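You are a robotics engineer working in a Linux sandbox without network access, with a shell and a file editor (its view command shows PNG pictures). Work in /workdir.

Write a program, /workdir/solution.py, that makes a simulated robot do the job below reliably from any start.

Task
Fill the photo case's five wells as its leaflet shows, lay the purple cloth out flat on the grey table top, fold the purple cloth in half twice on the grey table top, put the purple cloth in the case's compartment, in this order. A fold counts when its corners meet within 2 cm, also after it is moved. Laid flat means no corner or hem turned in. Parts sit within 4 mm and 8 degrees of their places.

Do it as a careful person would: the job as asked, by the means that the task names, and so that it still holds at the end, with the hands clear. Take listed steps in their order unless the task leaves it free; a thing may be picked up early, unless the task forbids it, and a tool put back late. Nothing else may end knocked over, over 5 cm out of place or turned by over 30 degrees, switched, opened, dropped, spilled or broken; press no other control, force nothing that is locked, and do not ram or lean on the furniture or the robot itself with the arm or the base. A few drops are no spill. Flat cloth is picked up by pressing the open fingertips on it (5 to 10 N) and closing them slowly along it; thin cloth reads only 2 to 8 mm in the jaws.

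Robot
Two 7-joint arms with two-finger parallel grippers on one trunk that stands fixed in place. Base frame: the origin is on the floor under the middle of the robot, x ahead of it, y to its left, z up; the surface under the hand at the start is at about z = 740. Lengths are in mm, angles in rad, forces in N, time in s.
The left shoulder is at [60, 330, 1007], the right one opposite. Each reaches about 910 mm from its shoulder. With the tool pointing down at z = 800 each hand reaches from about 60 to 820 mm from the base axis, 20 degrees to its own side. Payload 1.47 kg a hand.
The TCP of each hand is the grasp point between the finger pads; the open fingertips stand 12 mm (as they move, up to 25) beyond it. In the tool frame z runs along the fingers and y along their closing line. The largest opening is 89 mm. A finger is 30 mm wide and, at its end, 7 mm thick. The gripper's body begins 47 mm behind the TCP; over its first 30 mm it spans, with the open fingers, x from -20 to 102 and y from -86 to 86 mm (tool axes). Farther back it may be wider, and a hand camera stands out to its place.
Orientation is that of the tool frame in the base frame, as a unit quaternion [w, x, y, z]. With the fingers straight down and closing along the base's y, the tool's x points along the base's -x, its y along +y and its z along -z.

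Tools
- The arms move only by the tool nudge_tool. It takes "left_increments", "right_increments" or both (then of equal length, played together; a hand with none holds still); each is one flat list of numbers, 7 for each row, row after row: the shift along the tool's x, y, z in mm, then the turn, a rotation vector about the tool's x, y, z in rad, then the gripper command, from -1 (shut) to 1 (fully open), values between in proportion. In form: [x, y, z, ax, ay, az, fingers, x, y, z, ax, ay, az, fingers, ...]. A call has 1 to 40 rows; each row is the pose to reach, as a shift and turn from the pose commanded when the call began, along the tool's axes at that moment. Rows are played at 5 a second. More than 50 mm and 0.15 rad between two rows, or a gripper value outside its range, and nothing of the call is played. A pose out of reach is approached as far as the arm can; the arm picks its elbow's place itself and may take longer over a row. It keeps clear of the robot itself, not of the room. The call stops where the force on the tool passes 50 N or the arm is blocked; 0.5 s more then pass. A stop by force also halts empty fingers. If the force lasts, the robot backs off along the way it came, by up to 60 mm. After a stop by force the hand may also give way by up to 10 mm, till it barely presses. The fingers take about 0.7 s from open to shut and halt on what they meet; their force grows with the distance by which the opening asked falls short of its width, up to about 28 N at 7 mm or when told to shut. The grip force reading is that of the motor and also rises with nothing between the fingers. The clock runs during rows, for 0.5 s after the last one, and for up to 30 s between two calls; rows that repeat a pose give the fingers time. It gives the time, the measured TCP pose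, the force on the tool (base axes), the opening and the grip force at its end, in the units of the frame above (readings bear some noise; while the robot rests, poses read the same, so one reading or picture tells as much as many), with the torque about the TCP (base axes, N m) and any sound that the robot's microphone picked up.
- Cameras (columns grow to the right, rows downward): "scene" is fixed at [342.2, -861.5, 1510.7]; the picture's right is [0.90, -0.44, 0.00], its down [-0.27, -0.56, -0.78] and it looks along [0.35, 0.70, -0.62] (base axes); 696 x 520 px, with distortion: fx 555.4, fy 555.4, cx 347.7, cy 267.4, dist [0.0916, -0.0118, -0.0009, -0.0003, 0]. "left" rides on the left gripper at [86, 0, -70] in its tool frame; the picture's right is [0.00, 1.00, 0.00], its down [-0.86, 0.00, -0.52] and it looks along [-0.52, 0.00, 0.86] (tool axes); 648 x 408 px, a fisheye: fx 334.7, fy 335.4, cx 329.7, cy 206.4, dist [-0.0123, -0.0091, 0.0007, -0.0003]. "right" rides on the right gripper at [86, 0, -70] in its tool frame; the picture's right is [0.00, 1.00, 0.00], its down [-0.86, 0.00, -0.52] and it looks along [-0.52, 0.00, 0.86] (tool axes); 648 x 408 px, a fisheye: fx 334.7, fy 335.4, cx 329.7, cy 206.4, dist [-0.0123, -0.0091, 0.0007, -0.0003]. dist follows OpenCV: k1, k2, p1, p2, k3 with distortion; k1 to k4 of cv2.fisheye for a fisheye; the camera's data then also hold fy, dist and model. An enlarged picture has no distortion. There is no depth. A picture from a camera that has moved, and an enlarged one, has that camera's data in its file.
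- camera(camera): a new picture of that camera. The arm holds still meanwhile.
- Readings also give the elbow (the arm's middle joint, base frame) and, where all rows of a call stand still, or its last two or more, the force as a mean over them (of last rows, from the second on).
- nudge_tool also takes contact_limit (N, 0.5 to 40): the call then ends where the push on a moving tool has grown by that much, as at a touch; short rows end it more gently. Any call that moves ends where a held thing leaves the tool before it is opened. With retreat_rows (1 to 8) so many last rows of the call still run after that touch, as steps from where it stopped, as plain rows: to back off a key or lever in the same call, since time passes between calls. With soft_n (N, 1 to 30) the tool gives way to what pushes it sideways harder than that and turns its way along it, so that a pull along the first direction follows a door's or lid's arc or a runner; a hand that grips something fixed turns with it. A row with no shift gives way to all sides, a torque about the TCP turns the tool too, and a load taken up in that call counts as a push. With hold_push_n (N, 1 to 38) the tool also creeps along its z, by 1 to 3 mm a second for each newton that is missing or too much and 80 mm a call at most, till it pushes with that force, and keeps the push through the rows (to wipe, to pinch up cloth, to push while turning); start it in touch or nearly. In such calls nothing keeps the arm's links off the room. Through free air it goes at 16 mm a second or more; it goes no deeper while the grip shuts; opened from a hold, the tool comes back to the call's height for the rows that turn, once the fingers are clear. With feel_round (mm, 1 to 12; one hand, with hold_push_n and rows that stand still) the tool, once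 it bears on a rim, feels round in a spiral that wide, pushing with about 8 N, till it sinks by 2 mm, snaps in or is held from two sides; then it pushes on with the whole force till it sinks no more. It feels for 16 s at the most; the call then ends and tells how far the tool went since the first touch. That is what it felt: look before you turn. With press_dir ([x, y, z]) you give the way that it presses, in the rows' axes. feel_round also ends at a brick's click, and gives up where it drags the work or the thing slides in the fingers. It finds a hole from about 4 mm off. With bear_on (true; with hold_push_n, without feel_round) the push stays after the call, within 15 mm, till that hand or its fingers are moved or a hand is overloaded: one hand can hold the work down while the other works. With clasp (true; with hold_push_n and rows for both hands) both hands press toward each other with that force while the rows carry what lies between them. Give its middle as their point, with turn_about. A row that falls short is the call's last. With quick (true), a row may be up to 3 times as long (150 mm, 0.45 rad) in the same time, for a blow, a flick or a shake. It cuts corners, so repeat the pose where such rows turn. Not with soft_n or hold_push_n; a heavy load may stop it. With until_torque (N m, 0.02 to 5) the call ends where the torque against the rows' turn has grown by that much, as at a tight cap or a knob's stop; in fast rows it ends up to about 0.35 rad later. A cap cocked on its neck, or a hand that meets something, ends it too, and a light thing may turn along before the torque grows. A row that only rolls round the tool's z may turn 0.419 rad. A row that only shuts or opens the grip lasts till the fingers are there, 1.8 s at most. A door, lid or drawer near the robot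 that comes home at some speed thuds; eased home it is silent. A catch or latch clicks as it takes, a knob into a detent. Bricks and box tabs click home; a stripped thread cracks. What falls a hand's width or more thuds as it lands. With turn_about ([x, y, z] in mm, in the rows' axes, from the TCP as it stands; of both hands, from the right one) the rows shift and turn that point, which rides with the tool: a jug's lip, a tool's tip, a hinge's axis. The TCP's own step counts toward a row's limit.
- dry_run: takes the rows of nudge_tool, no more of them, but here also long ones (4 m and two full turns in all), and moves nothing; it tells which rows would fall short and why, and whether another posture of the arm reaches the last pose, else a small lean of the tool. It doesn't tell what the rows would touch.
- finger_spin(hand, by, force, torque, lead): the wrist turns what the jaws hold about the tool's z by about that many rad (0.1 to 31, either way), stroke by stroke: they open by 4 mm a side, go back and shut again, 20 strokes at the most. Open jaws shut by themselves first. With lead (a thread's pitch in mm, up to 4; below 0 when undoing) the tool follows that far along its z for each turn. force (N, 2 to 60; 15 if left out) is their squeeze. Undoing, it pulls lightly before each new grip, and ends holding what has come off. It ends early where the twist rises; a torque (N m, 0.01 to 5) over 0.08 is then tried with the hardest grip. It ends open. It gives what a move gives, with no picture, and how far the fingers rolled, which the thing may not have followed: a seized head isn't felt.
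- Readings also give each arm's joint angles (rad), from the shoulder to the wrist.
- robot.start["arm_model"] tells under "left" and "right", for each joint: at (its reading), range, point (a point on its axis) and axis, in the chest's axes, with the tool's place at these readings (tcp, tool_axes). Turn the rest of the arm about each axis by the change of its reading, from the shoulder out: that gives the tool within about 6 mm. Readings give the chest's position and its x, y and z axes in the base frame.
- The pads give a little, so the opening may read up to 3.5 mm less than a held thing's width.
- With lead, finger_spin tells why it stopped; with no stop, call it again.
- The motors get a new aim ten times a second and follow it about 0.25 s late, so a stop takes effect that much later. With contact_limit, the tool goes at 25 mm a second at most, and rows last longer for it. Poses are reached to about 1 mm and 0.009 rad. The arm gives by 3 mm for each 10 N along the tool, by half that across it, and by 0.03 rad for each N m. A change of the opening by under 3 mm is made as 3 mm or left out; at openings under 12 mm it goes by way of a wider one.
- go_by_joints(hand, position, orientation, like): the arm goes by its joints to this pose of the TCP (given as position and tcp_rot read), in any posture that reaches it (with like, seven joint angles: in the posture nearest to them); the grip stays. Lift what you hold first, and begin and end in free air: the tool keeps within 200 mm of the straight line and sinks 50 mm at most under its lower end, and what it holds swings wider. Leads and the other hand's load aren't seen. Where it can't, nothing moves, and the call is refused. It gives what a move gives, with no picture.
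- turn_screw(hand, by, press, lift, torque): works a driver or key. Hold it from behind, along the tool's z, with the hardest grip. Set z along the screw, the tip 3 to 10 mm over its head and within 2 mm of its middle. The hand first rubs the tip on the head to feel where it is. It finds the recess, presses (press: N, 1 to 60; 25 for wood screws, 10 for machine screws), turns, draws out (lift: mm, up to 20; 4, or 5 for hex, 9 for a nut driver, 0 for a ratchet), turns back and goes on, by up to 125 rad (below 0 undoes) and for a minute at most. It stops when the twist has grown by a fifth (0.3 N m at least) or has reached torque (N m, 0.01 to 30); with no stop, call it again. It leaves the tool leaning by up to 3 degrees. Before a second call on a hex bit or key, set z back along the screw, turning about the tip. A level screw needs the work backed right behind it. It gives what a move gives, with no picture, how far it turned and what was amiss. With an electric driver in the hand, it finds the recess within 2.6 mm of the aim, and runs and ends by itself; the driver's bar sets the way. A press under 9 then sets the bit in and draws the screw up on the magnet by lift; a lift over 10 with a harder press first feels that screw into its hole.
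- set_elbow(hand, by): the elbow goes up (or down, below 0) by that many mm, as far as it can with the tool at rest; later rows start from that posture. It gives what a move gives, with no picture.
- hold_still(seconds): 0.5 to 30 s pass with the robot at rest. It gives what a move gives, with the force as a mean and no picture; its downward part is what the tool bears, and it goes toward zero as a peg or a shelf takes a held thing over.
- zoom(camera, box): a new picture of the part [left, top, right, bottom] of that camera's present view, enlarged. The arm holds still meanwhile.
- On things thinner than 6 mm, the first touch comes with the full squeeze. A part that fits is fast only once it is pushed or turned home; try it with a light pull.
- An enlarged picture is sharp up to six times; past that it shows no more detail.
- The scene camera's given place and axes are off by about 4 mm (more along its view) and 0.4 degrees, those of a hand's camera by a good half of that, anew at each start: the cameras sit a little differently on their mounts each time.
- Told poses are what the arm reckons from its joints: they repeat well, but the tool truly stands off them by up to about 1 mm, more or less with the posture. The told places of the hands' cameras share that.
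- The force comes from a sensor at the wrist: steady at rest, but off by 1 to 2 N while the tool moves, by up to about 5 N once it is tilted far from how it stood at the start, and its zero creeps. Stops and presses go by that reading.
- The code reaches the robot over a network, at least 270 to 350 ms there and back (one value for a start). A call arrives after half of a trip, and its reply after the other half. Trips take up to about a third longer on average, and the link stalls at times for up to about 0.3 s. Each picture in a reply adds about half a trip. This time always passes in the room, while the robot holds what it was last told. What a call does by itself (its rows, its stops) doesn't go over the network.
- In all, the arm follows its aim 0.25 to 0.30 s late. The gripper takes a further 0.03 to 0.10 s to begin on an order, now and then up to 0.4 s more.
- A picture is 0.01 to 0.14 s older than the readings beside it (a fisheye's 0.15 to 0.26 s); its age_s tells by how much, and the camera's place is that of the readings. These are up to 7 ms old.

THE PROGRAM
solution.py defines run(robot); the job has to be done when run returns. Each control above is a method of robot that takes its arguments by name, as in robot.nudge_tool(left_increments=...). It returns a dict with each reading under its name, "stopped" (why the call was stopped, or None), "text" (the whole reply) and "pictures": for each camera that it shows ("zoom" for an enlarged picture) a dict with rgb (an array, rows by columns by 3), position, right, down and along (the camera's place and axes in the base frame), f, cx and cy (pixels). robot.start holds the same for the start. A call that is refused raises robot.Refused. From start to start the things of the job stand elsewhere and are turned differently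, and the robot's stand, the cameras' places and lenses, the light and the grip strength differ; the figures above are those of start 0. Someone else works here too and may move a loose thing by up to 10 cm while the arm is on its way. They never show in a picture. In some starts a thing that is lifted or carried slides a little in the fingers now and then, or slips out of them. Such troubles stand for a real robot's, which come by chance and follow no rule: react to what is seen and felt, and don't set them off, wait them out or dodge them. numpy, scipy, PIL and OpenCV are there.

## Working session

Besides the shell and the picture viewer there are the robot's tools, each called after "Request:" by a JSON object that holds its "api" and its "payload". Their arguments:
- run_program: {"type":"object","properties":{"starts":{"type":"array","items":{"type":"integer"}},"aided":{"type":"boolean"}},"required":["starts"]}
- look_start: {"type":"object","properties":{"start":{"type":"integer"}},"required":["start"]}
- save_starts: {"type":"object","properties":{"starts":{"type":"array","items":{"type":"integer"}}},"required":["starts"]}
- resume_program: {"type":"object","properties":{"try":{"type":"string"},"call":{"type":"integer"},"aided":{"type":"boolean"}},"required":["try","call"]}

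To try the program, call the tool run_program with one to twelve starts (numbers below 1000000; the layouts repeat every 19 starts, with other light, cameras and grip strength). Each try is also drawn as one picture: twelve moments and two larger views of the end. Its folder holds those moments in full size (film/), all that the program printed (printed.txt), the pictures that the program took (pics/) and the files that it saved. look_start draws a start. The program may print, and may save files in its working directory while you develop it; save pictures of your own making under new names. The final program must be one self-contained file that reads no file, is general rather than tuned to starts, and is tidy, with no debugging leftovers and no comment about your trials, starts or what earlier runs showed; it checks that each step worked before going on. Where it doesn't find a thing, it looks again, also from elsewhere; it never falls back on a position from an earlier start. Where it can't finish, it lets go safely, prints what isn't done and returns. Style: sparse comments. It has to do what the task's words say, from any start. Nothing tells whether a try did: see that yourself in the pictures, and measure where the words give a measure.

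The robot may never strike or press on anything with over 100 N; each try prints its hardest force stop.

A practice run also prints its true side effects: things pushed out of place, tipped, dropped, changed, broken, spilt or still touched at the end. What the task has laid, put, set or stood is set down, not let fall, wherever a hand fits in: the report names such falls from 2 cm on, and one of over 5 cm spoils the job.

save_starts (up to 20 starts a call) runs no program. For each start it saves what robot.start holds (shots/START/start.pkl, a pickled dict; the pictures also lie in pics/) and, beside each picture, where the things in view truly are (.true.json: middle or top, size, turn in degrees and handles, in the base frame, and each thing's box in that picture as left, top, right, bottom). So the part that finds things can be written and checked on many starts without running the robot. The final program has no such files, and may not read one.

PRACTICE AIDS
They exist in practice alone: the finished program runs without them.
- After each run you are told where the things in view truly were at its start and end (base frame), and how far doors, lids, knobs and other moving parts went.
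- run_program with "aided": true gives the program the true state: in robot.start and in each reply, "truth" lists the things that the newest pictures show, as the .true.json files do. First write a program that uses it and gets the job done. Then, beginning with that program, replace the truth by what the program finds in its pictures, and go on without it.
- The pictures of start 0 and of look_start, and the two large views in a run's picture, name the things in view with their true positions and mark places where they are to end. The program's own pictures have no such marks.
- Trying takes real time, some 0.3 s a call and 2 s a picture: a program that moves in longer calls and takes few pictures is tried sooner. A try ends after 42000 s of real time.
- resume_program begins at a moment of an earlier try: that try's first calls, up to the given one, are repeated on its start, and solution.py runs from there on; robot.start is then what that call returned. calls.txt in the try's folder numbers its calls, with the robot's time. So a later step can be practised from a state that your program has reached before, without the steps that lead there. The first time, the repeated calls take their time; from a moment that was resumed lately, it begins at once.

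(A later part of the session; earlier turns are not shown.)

View /workdir/v/a.png

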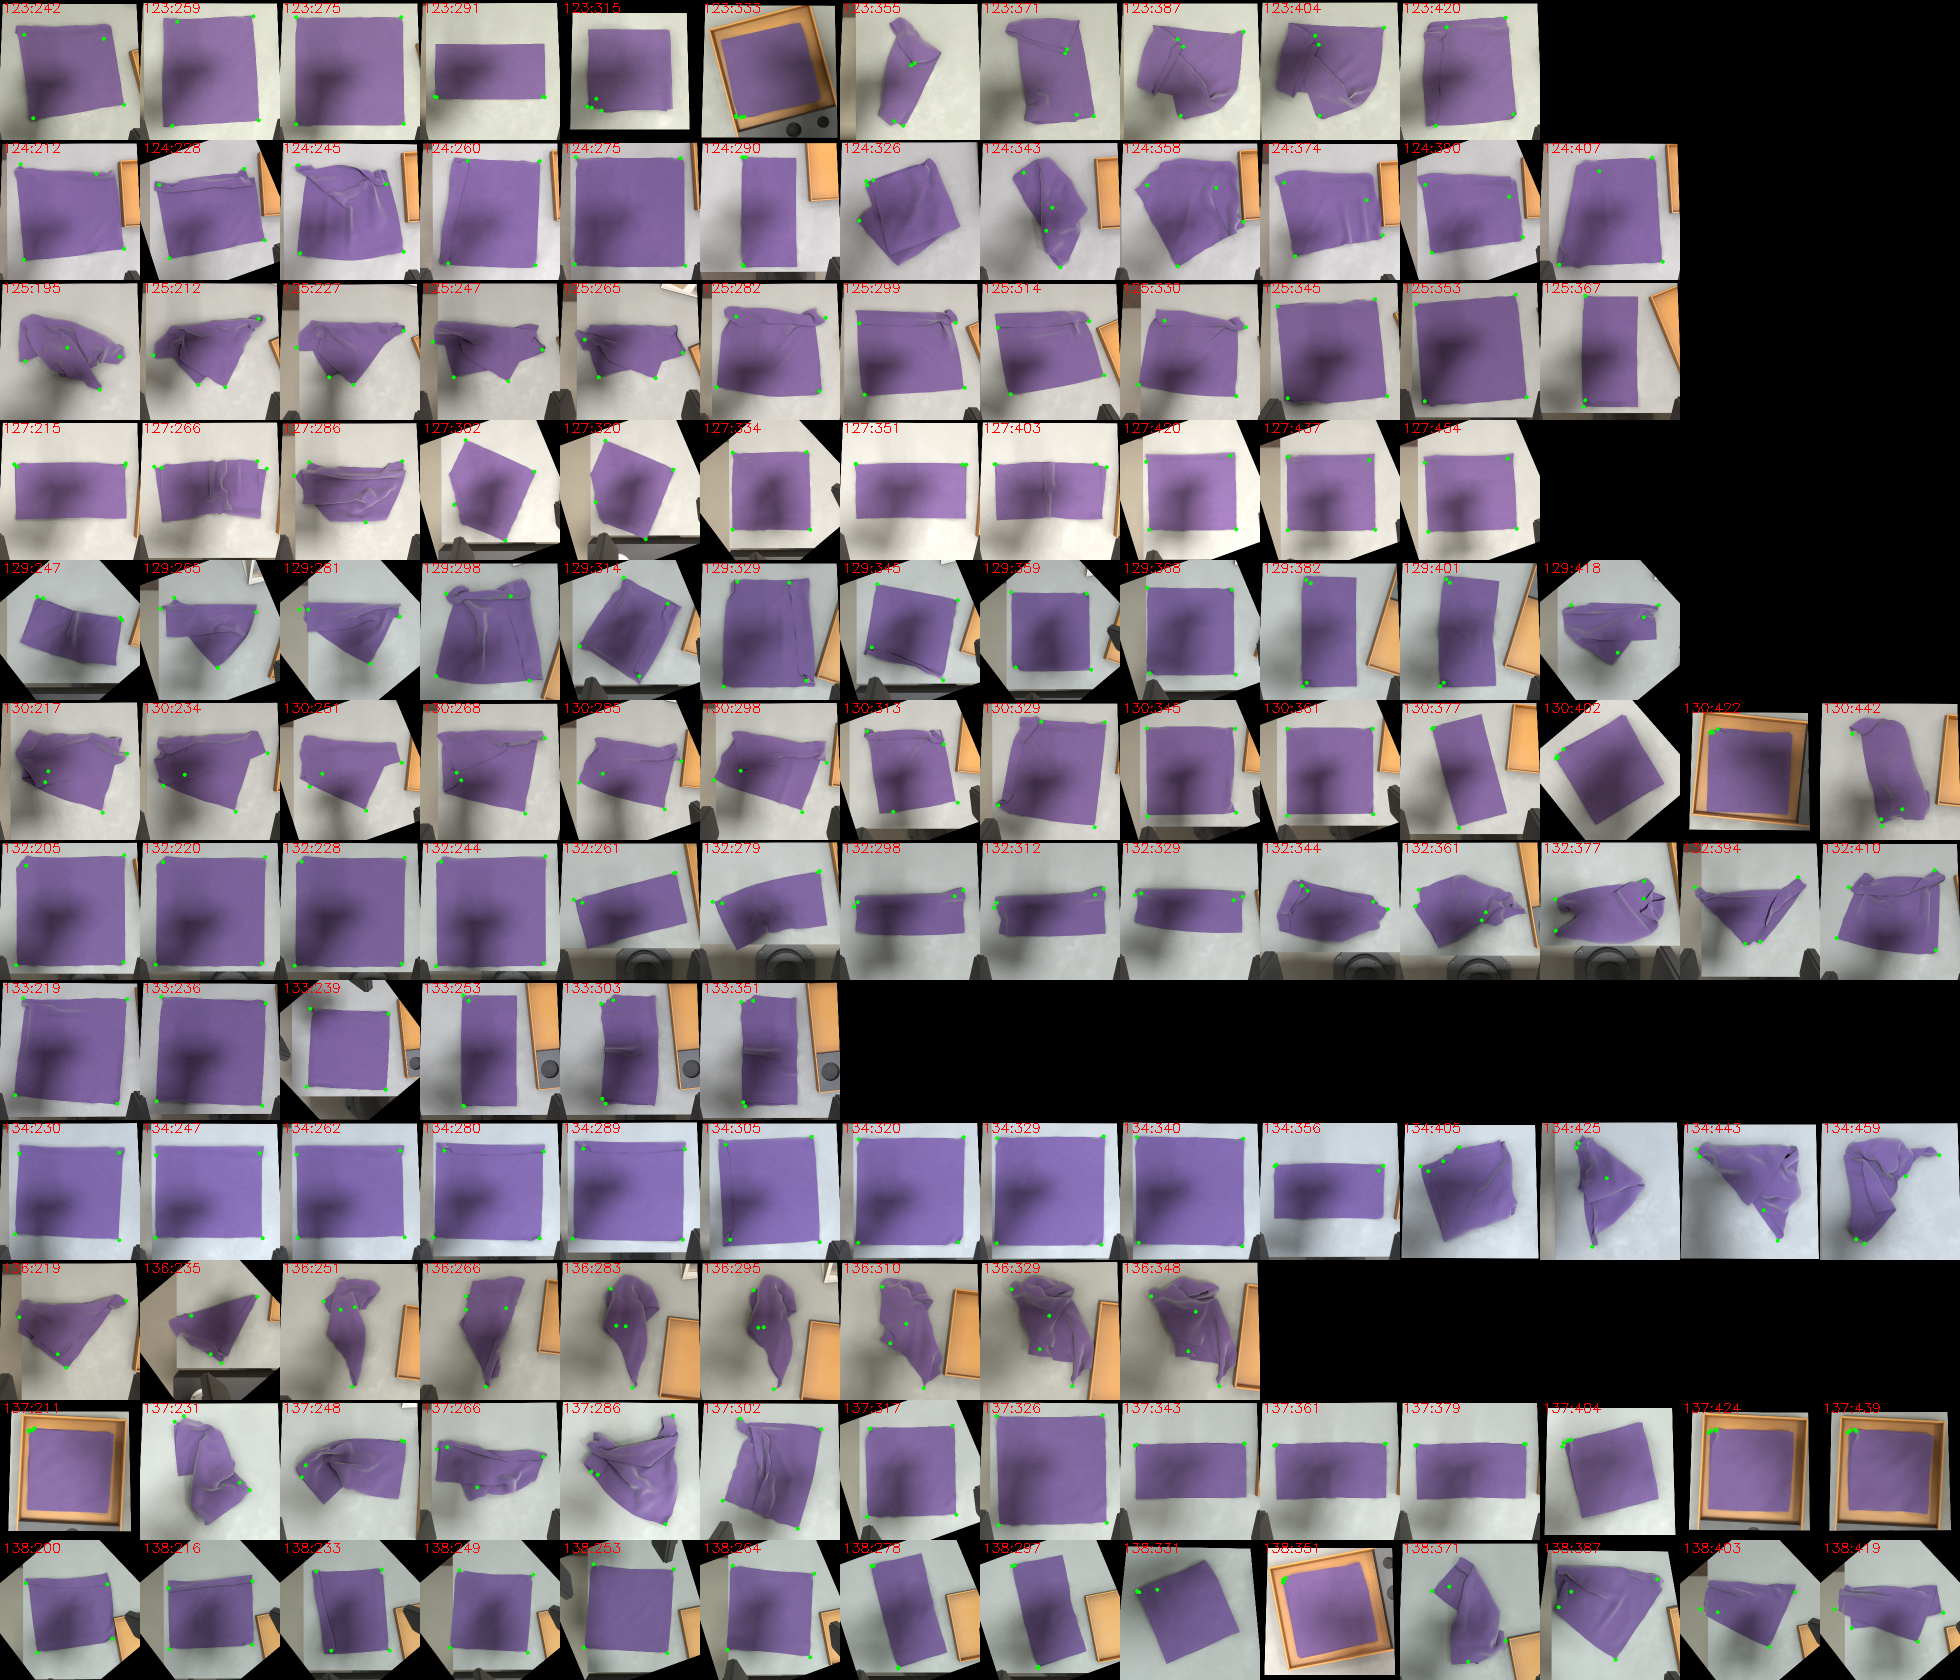

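```bash
cd /workdir && ls && wc -l src/*.py
```

```text
brief.py
build.py
corners.py
crop.py
dev.py
ed.py
exp.py
fake.py
fk.sh
flats.py
folds.py
grid.py
last.py
lay.py
lg.py
ll
lx
mkset.py
pics
pk.py
runs
seq.py
sheet.py
shots
show.py
solution.py
src
start0
story.py
surveys.py
t1.py
t2.py
t3.py
t4.py
t5.py
t6.py
t7.py
t8.py
t9.py
truth.py
v
zs
   257 src/base.py
   487 src/cloth.py
   173 src/clothplan.py
   127 src/clothsee.py
   102 src/main.py
   243 src/motion.py
   263 src/parts.py
   165 src/partsee.py
   144 src/room.py
   216 src/roomsee.py
  2177 total
```

```bash
cd /workdir && cat src/cloth.py
```

```text
# ---------------------------------------------------------------- handling the cloth

PINCH_FORCE = 8.0
THIN_RIDGE, THICK_RIDGE = 2.55, 3.0
SLANT = 40
SURVEY_PITCH = 26
STROKED_DIAGONAL = 498.0


def holds_cloth(hand):
    return 0.6 < hand.width < 22


def above(route, height, opening=None):
    return {hand: [(poses[0][0] + height * UP, poses[0][1], opening)] for hand, poses in route.items()}


def anywhere(centres, _):
    return excess(np.linalg.norm(centres - [480, 150], axis=-1), 150)


class Folder:
    def __init__(self, robot, room):
        self.robot, self.room, self.planner = robot, room, Planner(robot, room)
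        self.chance = np.random.default_rng(0)
        self.ahead = 0.0
        self.last_held, self.doubled = [], False

    # ---- looking

    def survey(self, z=TABLE_Z + 2, yaw=180):
        robot, room = self.robot, self.room
        for _ in range(5):
            hand, aim = robot.left if room.cloth[1] > 0 else robot.right, at(room.cloth, TABLE_Z)
            robot.rearrange({hand: (*hand.vantage(aim, 500, yaw, -SURVEY_PITCH, SURVEY_PITCH), MAX_OPENING)})
            wide = robot.look(hand)
            heap = find_heap([wide], room.table)
            if heap is None:
                room.survey()
                continue
            room.cloth = (heap.min(0) + heap.max(0)) / 2
            if norm(room.cloth - aim[:2]) < 80:
                radius = np.abs(at(heap - room.cloth, 0) @ wide.axes[:, :2]).max() + 35
                shape = Silhouette(robot.zoom(hand, at(room.cloth, TABLE_Z), radius), room.cloth, z)
                if shape.share < 0.03:
                    continue
                say("survey", shape.centre, shape.share * 100, [(t.corner.round().tolist(), round(t.flaw, 1)) for t in shape.tips], [round(length_of(e)) for e in shape.edges])
                Spy.me.cloth()
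                room.check_case(wide)
                return shape
        raise GiveUp("the cloth was not found")

    def calibrate(self, shape):
        """Learn how the left camera sits, from a second picture of the flat cloth with the hand turned round."""
        hand, first = self.robot.left, shape.view
        other = self.survey(yaw=20)
        slides = turn([0, 1, 0], -SURVEY_PITCH)[:, :2]
        shift = slides @ np.linalg.lstsq(((first.tool[1] - other.view.tool[1]) @ slides)[:2], other.centre - shape.centre, rcond=None)[0]
        say("  left mount", shift)
        if norm(shift) < 9:
            hand.mount[:3] += shift
            other.view.remount(hand.mount)
        return Silhouette(other.view, other.centre, other.z)

    # ---- moving

    def approach(self, goals, shape):
        """Bring the hands over the cloth; with a shape, True only if it still lies so."""
        robot, first = self.robot, next(iter(goals))
        for hand in goals:
            robot.untangle(hand)
        return robot.rearrange(goals) and (shape is None or shape.matches(robot.look(first), first.pos))

    def touch(self, grasp, route, shape, hands=None):
        """Set the fingertips, or only those of some hands, on the cloth at the route's start."""
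        if self.approach({hand: path[0] for hand, path in above(route, HOVER, grasp.opening).items()}, shape):
            if self.lower({hand: route[hand] for hand in hands or route}):
                return True
            self.release(grasp.hands, grasp.opening)
        return False

    def lower(self, route):
        self.robot.follow(above(route, -2), speed=25, settle=0, contact_limit=5)
        return all(hand.pos[2] < poses[0][0][2] + 18 for hand, poses in route.items())

    def gather(self, hands, opening, least=0):
        """Press the open fingertips on the cloth and close them along it."""
        openings = [opening] * 3 + [*np.arange(opening - 8, max(least + 2, 14), -8), least, least]
        self.robot.play({hand: [(hand.pos, hand.rot, width) for width in openings] for hand in hands}, hold_push_n=PINCH_FORCE)

    def pinch(self, grasp, route, shape=None):
        """Pinch the cloth up and try the hold."""
        if self.touch(grasp, route, shape):
            self.gather(route, grasp.opening)
            say("  pinched", [hand.width for hand in route])
            Spy.me.cloth()
            if all(map(holds_cloth, route)) and self.robot.follow(above(route, 18), speed=90) and all(map(holds_cloth, route)):
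                say("  lifted", [hand.width for hand in route])
                return True
            self.unpinch(route, grasp.opening)
        return False

    def bite(self, hand, opening):
        """Gather the arched layers, and shut on them only when the fingertips have left the table."""
        self.gather([hand], opening, 16)
        self.robot.play({hand: [(hand.pos + 11 * min(row / 2, 1) * UP, hand.rot, 16 * (row < 4)) for row in range(1, 8)]})

    def holds_both(self, hand):
        return holds_cloth(hand) and hand.width > THIN_RIDGE

    def pinch_doubled(self, grasp, route, shape):
        """Raise the crease first: both layers then arch at the open edge, where the other hand takes them."""
        robot, (edge, crease) = self.robot, grasp.hands
        if not self.touch(grasp, route, shape, [crease]):
            return False
        self.gather([crease], grasp.opening)
        robot.move(crease, crease.pos + 45 * UP + 5 * unit(at(edge.pos - crease.pos, 0)), speed=60)
        for _ in range(3):
            say("  TUNNEL", crease.width, robot.zoom(edge, at(edge.fingertips(), TABLE_Z + 10), 60) and Spy.me.n)
            Spy.me.cloth()
            if not (holds_cloth(crease) and self.lower({edge: route[edge]})):
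                break
            self.bite(edge, grasp.opening)
            robot.follow(above({edge: route[edge]}, 45), speed=60)
            if self.holds_both(edge):
                return True
            self.unpinch({edge: route[edge]}, grasp.opening, True)
        self.unpinch({crease: route[crease]}, grasp.opening, True)
        return False

    def unpinch(self, route, opening, smooth=False):
        self.robot.follow(above(route, 3), speed=25, settle=0, contact_limit=5)
        if smooth:
            self.robot.play({hand: [(hand.pos, hand.rot, width) for width in opening * ramp(np.arange(10), 3, 8)] for hand in route},
                            hold_push_n=PINCH_FORCE)
        self.release(list(route), opening)

    def scoop(self, grasp, route, shape):
        """Slip the lower of the slanted fingers under the raised crease and shut the upper one on it."""
        robot = self.robot

        def poses(lead, back=0):
            return {hand: [(position + (grasp.opening - 4) / 2 * upper_side(rot) + at(lead * heading(grasp.ahead), 0) - back * rot[:, 2],
                            rot, grasp.opening)] for hand, ((position, rot, _), *_) in route.items()}

        if self.approach({hand: path[0] for hand, path in poses(6, HOVER).items()}, shape):
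            robot.follow(poses(6), speed=25, settle=0, contact_limit=5)
            if all(hand.pos[2] < path[0][0][2] + 8 for hand, path in poses(6).items()):
                robot.follow(poses(0), speed=25, settle=0)
                robot.grip(route, 16, rows=4, settle=0)
                robot.grip(route, 0, settle=2)
                say("  scooped", [hand.width for hand in route])
                if all(map(holds_cloth, route)):
                    return True
            self.release(grasp.hands, grasp.opening)
        return False

    def release(self, hands, opening):
        robot = self.robot
        robot.grip(hands, opening, rows=2, settle=0)
        robot.follow({hand: [(hand.pos - 25 * hand.rot[:, 2] + height * UP, None, None) for height in (0, HOVER - 25)]
                      for hand in hands}, speed=120, settle=0)
        for hand in hands:
            self.shed(hand)

    def shed(self, hand):
        """If the cloth clings to an open finger, rub it off on the table."""
        robot = self.robot
        for force in (6, 9, 12):
            if not clings(robot.look(hand, bare=True), hand):
                return
            say("  snag", hand.side)
            robot.move(hand, rot=tool_axes(hand.yaw()), opening=14)
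            robot.move(hand, at(hand.pos, TABLE_Z + 20), speed=25, contact_limit=4)
            robot.grip([hand], 75, rows=6, hold_push_n=force)
            robot.move(hand, hand.pos + 90 * UP, speed=120)

    def carry(self, route, first, last):
        arrived = self.robot.follow({hand: poses[first:last] for hand, poses in route.items()}, speed=150)
        say("  w", [hand.width for hand in route])
        Spy.me.cloth()
        return all(holds_cloth(hand) and (arrived or norm(hand.pos - poses[last - 1][0]) < 25) for hand, poses in route.items())

    def lay(self, route, first, opening):
        """Follow the route to its end on the table and let go."""
        if all(map(holds_cloth, route)) and self.carry(route, first, -1):
            self.robot.follow({hand: poses[-1:] for hand, poses in route.items()}, speed=25, contact_limit=6)
            self.last_held = [(hand.fingertips()[:2], hand.width > THICK_RIDGE) for hand in route]
            self.release(list(route), opening)
        else:
            self.put_down()

    def way_down(self, hands, sheet, lure=anywhere):
        """A route that lays the cloth which those hands hold now, or None."""
        tips = [hand.fingertips() for hand in hands]
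        line = bearing(tips[0] - tips[1]) if len(hands) == 2 else hands[0].yaw()
        grasps = []
        for ahead in [self.ahead] if len(hands) == 2 else line + np.arange(0, 360, 90):
            flips = [90 * round(wrap(hand.yaw() - ahead) / 90) for hand in hands]
            grasps.append((0, Grasp(ahead, 30, hands, [(tip, ahead) for tip in tips], flips)))

        def frames(grasp, end, goal):
            return sheet.carry(grasp, grasp.middle, grasp.ahead, end, goal, sheet.span - 8) + sheet.lay(grasp, end, goal)

        way = self.planner.best_way(grasps, sheet, lure, frames, holding=True)
        if way:
            self.room.cloth = way[1] - sheet.hang / 2 * heading(way[2])
        return way and way[3]

    def put_down(self):
        """Lay the cloth on the table with one hand, if any still holds it."""
        robot = self.robot
        hand, idle = sorted(robot.hands, key=holds_cloth, reverse=True)
        robot.grip([idle] if holds_cloth(hand) else robot.hands, 50)
        lift = [(at(hand.pos, max(hand.pos[2], TABLE_Z + 200)), None, None)]
        robot.follow({hand: 2 * lift, idle: [(at(idle.pos, max(idle.pos[2], TABLE_Z + 200)), None, None), idle.rest()]})
        if holds_cloth(hand):
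            route = self.way_down([hand], Sheet(0, 380, 0, 12))
            if route and self.carry(route, 0, -1):
                robot.follow({hand: route[hand][-1:]}, speed=25, contact_limit=6)
            elif holds_cloth(hand):
                robot.move(hand, at(hand.pos, TABLE_Z + 45), speed=25, contact_limit=4)
            self.last_held = []
            self.release([hand], 44)

    # ---- laying it flat

    def corner_spot(self, tip, side, inset):
        """Where to pinch a tip across the edge before it (0) or after it (1), and the direction to close in."""
        along = tip.sides[side]
        inward = left_of(along) * (1 if side else -1)
        reach = 30 if tip.notch else np.clip(8 + (inset + 25) / np.tan(np.radians(tip.angle + 0.1)), 20, 60)
        return tip.corner + reach * along + inset * inward, bearing(-inward)

    def hems(self, shape, inset):
        """Pairs of pinches (place, closing direction) that may hold one hem, each with a doubt that is near 0 for a whole, plain one."""
        frills = np.maximum(shape.bends(6), 0)
        for pair in permutations(shape.tips, 2):
            first, second = pair
            length = norm(first.corner - second.corner)
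            again = [thick for tip in pair for xy, thick in self.last_held if norm(tip.xy - xy) < 60]
            doubt = (shape.share < 0.8) * (0.35 * len(again) + sum(again) + 1.7 * (len(again) > 1))
            spots = [self.corner_spot(first, 1, inset), self.corner_spot(second, 0, inset)]
            yield (doubt + max((length - CLOTH_SIDE - 8) / 10, (CLOTH_SIDE - 10 - length) / 55, 0) + 0.35 * (first.flaw + second.flaw)
                   + min(shape.bulge(*pair) / 12, 5) + 1.8 * sum(shape.roughness(xy) for xy, _ in spots)), spots
            if shape.share < 0.3 and not (first.notch or second.notch):
                # In a heap the folds make smooth outlines, and a gathered hem a frilly one.
                arc = shape.between(*pair)
                yield (doubt + 3.5 - frills[arc].mean() / 6 + abs(2 * len(arc) - 0.58 * CLOTH_SIDE) / 70 + (first.angle + second.angle) / 100
                       + shape.bulge(*pair) / 80), [(tip.inside, facing([first.xy, second.xy])) for tip in pair]

    def spread(self, shape, whim, over, inset):
        """Take the two tips likeliest to be the ends of a hem, pull them taut and draw the cloth over the table, if `over` on its other face."""
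        robot, grasps, sure = self.robot, [], set()
        for doubt, spots in self.hems(shape, inset):
            if norm(spots[0][0] - spots[1][0]) > 80 and min(shape.depth(xy) for xy, _ in spots) > 6:
                ways = self.planner.grasps(bearing(spots[1][0] - spots[0][0]) - 90 + 180 * over, 50,
                                           [(xy, closing + 180 * over) for xy, closing in spots])
                sure.update(ways if doubt < 0.8 and shape.share > 0.75 else [])
                cost = 2 * doubt + whim * self.chance.random()
                grasps += [(cost, grasp) for grasp in ways]
        brink = self.room.table.centre[0] - self.room.table.half[0]
        sheet = Sheet(CLOTH_SIDE - 42, 328 - inset, 90, 18, SLANT if over else -SLANT, brink)

        def lure(centres, goal):
            return anywhere(centres, goal) + (goal != 0) * (5 + 3 * whim + excess(abs(wrap(goal)) - 60, 70))

        def frames(grasp, end, goal):
            middle, span = grasp.middle + (60 if over else -60) * heading(grasp.ahead), grasp.span - 6
            return [grasp.start, grasp.frame(middle, grasp.ahead, 140, span),
                    *sheet.carry(grasp, middle, grasp.ahead, end, goal, span), *sheet.lay(grasp, end, goal)]

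        way = self.planner.best_way(sorted(grasps, key=lambda item: item[0])[:120], sheet, lure, frames)
        if way is None:
            return False
        say("  neat", "OVER" if over else "same" if inset < 30 else "deep", way[2])
        grasp, end, self.ahead, route = way
        if not self.pinch(grasp, route):
            return True
        self.room.cloth = end - sheet.hang / 2 * heading(self.ahead)
        if self.carry(route, 1, -4) and grasp not in sure:
            apart = at(heading(self.ahead + 90), 0) * (470 - grasp.span) / 2
            robot.follow({hand: [(hand.pos + side * apart, None, None)] for hand, side in zip(grasp.hands, grasp.sides)},
                         speed=20, settle=0, contact_limit=3)
            span = norm(robot.left.fingertips() - robot.right.fingertips()) - 4
            say("  span", span, [hand.width for hand in route])
            Spy.me.cloth()
            if all(map(holds_cloth, route)):
                better = self.way_down(grasp.hands, Sheet(span, sheet.hang - 65 * ramp(span - sheet.span, 40, 130), 90, 18, sheet.slant, brink), lure)
                if better or span < sheet.span:
                    self.lay(better, 0, 50) if better else self.put_down()
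                    return True
        self.lay(route, -4, 50)
        return True

    def draw_out(self, shape):
        """Take the cloth anywhere with one hand and lay it where there is room."""
        spots = lattice(shape.centre - 200, shape.centre + 200, 20).reshape(-1, 2)
        for xy in self.chance.permutation(spots[shape.depth(spots) > 25]):
            ahead = self.chance.uniform(0, 360)
            for grasp in self.planner.grasps(ahead, 44, [(xy, ahead)]):
                steered = self.planner.steer(grasp, [grasp.start, grasp.frame(xy, ahead, 300)])
                if steered:
                    if self.pinch(grasp, steered[1]):
                        self.carry(steered[1], 1, 2)
                        self.put_down()
                    return
        raise GiveUp("the cloth cannot be reached")

    def is_flat(self, shape):
        return shape.share > 0.965 and shape.is_oblong((326, 350), (326, 350), 7, 11) and self.room.case.gap(shape.outline).min() > -3

    def flatten(self, shape, rounds=24):
        """Lay the cloth anew until it is flat. Pinches well inside a doubled edge take its top layer alone."""
        best, stale, over = 0.0, 0, False
        for _ in range(rounds):
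            best, stale = (shape.share, 0) if shape.share > best + 0.04 else (best, stale + 1)
            inset = 45 if self.doubled or stale % 2 and shape.share < 0.7 else 18
            if (stale >= 4 and shape.share < 0.7 or self.doubled and shape.share < 0.35
                    or not (self.spread(shape, stale, over, inset) or self.spread(shape, stale, not over, inset))):
                self.draw_out(shape)
                best = 0.0
            shape, self.doubled = self.survey(), False
            if shape.share > 0.9 and not self.is_flat(shape):
                corners = [corner for corner in shape.edges[:, 0] if shape.depth(corner) < -8]
                say("IRON", [corner.round().tolist() for corner in corners], shape.depth(shape.edges[:, 0]))
                if any([self.iron(shape, corner) for corner in corners]):
                    shape = self.survey()
            if self.is_flat(shape):
                return shape
            over = shape.share > 0.85 and stale % 3 == 2
        raise GiveUp("the cloth would not lie flat")

    def stroke(self, first, last, closings, opening, swing=0):
        """The easiest grasp and route by which one hand goes from one point on the cloth to another, or None."""
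        ways = [(*steered, grasp) for closing in closings for grasp in self.planner.grasps(closing, opening, [(first, closing)])
                if (steered := self.planner.steer(grasp, [grasp.start, grasp.frame(last, closing + swing, self.room.ground(last) - TABLE_Z)]))]
        return min(ways, key=lambda way: way[0])[:0:-1] if ways else None

    def iron(self, shape, corner):
        """Sweep a raised corner outward, then press on both sides of its bend; False if it is out of reach."""
        robot, outward = self.robot, unit(corner - shape.centre)
        way = self.stroke(corner - 85 * outward, corner - 30 * outward, [bearing(outward)], 36)
        say("  iron", bool(way))
        if way:
            (hand, (first, last)), = way[1].items()
            if self.approach({hand: (first[0] + HOVER * UP, first[1], 36)}, None):
                robot.move(hand, first[0] + 3.5 * UP, speed=25, settle=0, contact_limit=4)
                robot.move(hand, last[0] + 3.5 * UP, last[1], speed=60, settle=0)
                robot.grip([hand], 36, rows=5, hold_push_n=6)
                robot.move(hand, hand.pos + HOVER * UP, speed=120, settle=0)
                Spy.me.cloth()
        return bool(way)

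    def square_up(self, shape):
        """Where the weave is askew, stroke the cloth outward along its shorter diagonal; True if that was tried."""
        short, long = sorted((shape.edges[::2, 0], shape.edges[1::2, 0]), key=length_of)
        along = unit(short[1] - short[0])
        say("  diagonals", length_of(short), length_of(long))
        ways = [(*steered, grasp) for closing in (bearing(along), bearing(along) + 90)
                for grasp in self.planner.grasps(bearing(along) - 90, 20, [(short[0] + 45 * along, closing), (short[1] - 45 * along, closing)])
                if (steered := self.planner.steer(grasp, [grasp.start]))]
        if length_of(long) - length_of(short) < 7 or not ways:
            return False
        _, route, grasp = min(ways, key=lambda way: way[0])
        if self.touch(grasp, route, shape):
            stroke = at(along, 0) * (STROKED_DIAGONAL - length_of(short)) / 2
            self.robot.play({hand: [(hand.pos + side * share * stroke, hand.rot, 20) for share in ramp(np.arange(10), 1, 8)]
                             for hand, side in zip(grasp.hands, grasp.sides)}, hold_push_n=PINCH_FORCE)
            Spy.me.cloth()
            self.release(grasp.hands, 20)
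        return True

    # ---- folding

    def turning(self, centres, ahead):
        """For each free wall's inward heading: the degrees that cloth at those places must turn on its way in."""
        way = self.room.compartment().centre - centres
        course = np.degrees(np.arctan2(way[..., 1], way[..., 0]))
        return {entry: np.abs(wrap(course - ahead)) + np.abs(wrap(entry - course))
                for entry in self.room.case.yaw + np.array([90, 180, 270])}

    def lure_strip(self, centres, goal):
        left, right = (np.linalg.norm(centres - hand.shoulder[:2], axis=-1) for hand in self.robot.hands)
        turning = np.min([list(self.turning(centres, goal + side).values()) for side in (90, -90)], axis=(0, 1))
        in_line = ramp(abs(wrap(2 * goal + 56)), 90, 50)
        return excess(right - 630 + 50 * in_line, 70) + excess(340 - left, 40) + excess(turning, 120)

    def lure_packet(self, centres, goal):
        right = np.linalg.norm(centres - self.robot.right.shoulder[:2], axis=-1)
        turning = np.min(list(self.turning(centres, goal).values()), axis=0)
        nose = self.room.case.gap(centres + 88 * heading(goal))
        return excess(turning, 30) + excess(right - 600, 200) + excess(62 - nose, 8) + excess(100 - nose, 50)

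    def fold(self, shape, first):
        """Lift the cloth by the middles of two opposite edges, so that its halves hang together, and lay it down."""
        edges, grasps = shape.edges, []
        for pair in zip(edges[:2], edges[2:]):
            if length_of(pair[0]) > 250:
                pair = sorted(pair, key=lambda edge: edge.mean(0) @ heading(self.ahead))
                spots = [shape.inside(edge, inset) for edge, inset in zip(pair, (22, 22) if first else (24, 20))]
                for ahead in bearing(spots[0] - spots[1]) + np.array([90, -90]):
                    grasps += [grasp for grasp in self.planner.grasps(ahead, 46 if first else 48, [(xy, ahead) for xy in spots])
                               if first or heading(grasp.start[0][1]) @ (spots[1] - spots[0]) > 0]
        sheet = Sheet(min([CLOTH_SIDE - 46] + [grasp.span for grasp in grasps]), 157, 90, 12, SLANT)

        def frames(grasp, end, goal):
            return [grasp.start, grasp.frame(grasp.middle, grasp.ahead, sheet.top, min(grasp.span, sheet.span - 2)),
                    *sheet.carry(grasp, grasp.middle, grasp.ahead, end, goal, sheet.span - 2), *sheet.lay(grasp, end, goal)]

        way = self.planner.best_way([(0, grasp) for grasp in grasps], sheet, self.lure_strip if first else self.lure_packet, frames)
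        if way and (self.pinch if first else self.pinch_doubled)(way[0], way[3], shape):
            _, end, self.ahead, route = way
            self.room.cloth, self.doubled = end - sheet.hang / 2 * heading(self.ahead), True
            self.lay(route, 1, 32)
        return bool(way)

    def is_strip(self, shape):
        return shape.is_oblong((150, 180), (320, 358), 10, 22)

    def is_packet(self, shape):
        return shape.is_oblong((145, 184), (145, 184), 10, 22)

    # ---- putting it in the case

    def ways_in(self, grasp, centre):
        """Frames that draw the folded cloth low over a wall of the compartment, or else lift it in, with their costs."""
        room = self.room
        goal, hanging = room.compartment().centre, Sheet(0, 150, 30, 22, SLANT)
        s = np.linspace(0.1, 1, 10)
        for entry, turning in self.turning(centre, grasp.ahead).items():
            # Dragged cloth follows like a trailer with its axle behind the middle.
            first, last = centre - 45 * heading(grasp.ahead), goal - 45 * heading(entry)
            pull = norm(last - first) / 3
            curve = BPoly(np.array([first, first + pull * heading(grasp.ahead), last - pull * heading(entry), last])[:, None], [0, 1])
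            course = unit(curve(s, 1))
            track, tips = curve(s) + 45 * course, curve(s) + 116 * course
            heights = np.minimum(np.interp(np.linalg.norm(tips - tips[-1], axis=1), (0, 60, 170), (22, 58, 70)), 15 + 220 * s)
            yield (excess(turning, 45) + excess(80 - room.foam().gap(track).min(), 10),
                   [grasp.frame(xy, bearing(way), height, 0, SLANT) for xy, way, height in zip(tips, course, heights)])
            yield (5 + turning / 200, [grasp.frame(centre, grasp.ahead, 200),
                                       *hanging.carry(grasp, centre, grasp.ahead, tips[-1], entry, 0), *hanging.lay(grasp, tips[-1], entry)])

    def settle_in(self, shape):
        """Press on the folded cloth in the compartment and slide it square into the middle."""
        goal = self.room.compartment()
        swing = np.mean([wrap(4 * (goal.yaw - facing(edge))) / 4 for edge in shape.edges])
        spot = shape.centre + 25 * unit(goal.centre - shape.centre)
        end = goal.centre + (turn(UP, swing) @ at(spot - shape.centre, 0))[:2]
        way = self.stroke(spot, end, goal.yaw + np.array([0, 45, 90, 135]), 60, swing)
        say("  settle", end - spot, swing, bool(way))
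        if way and self.touch(*way, None):
            hand = way[0].hands[0]
            self.robot.play({hand: [(hand.pos + share * at(end - spot, 0), turn(UP, share * swing) @ hand.rot, 60)
                                    for share in ramp(np.arange(14), 3, 12)]}, hold_push_n=6)
            self.release([hand], 60)
        return bool(way)

    def stow(self, shape):
        room = self.room
        self.robot.rearrange({})
        room.look_for_case()
        if room.compartment().gap(shape.centre) < 0:
            return self.settle_in(shape)
        crease, ways = shape.edge_facing(self.ahead), []
        slant = SLANT if room.case.gap(crease.mean(0)) > 90 else 32
        for grasp in self.planner.grasps(facing(crease), 40, [(shape.inside(crease, 10), facing(crease))], slant):
            for cost, frames in self.ways_in(grasp, shape.centre):
                steered = self.planner.steer(grasp, [grasp.start] + frames)
                if steered:
                    ways.append((cost + steered[0] + 0.5 * (grasp.hands[0] is self.robot.left), grasp, steered[1]))
        if not ways:
            return False
        cost, grasp, route = min(ways, key=lambda way: way[0])
        say("  stow", cost, grasp.hands[0].side, round(grasp.ahead), [p[0].round().tolist() for p in route[grasp.hands[0]][::5]], [round(angle_between(p[1][:, 2], -UP)) for p in route[grasp.hands[0]]])
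        if self.scoop(grasp, route, shape):
            room.cloth = room.compartment().centre
            self.lay(route, 1, 32)
        return True

    def is_stowed(self, shape):
        self.robot.rearrange({})
        self.room.look_for_case()
        say("  inside", self.room.compartment().gap(shape.outline).max())
        return self.room.compartment().gap(shape.outline).max() < 3 and self.is_packet(shape)
```

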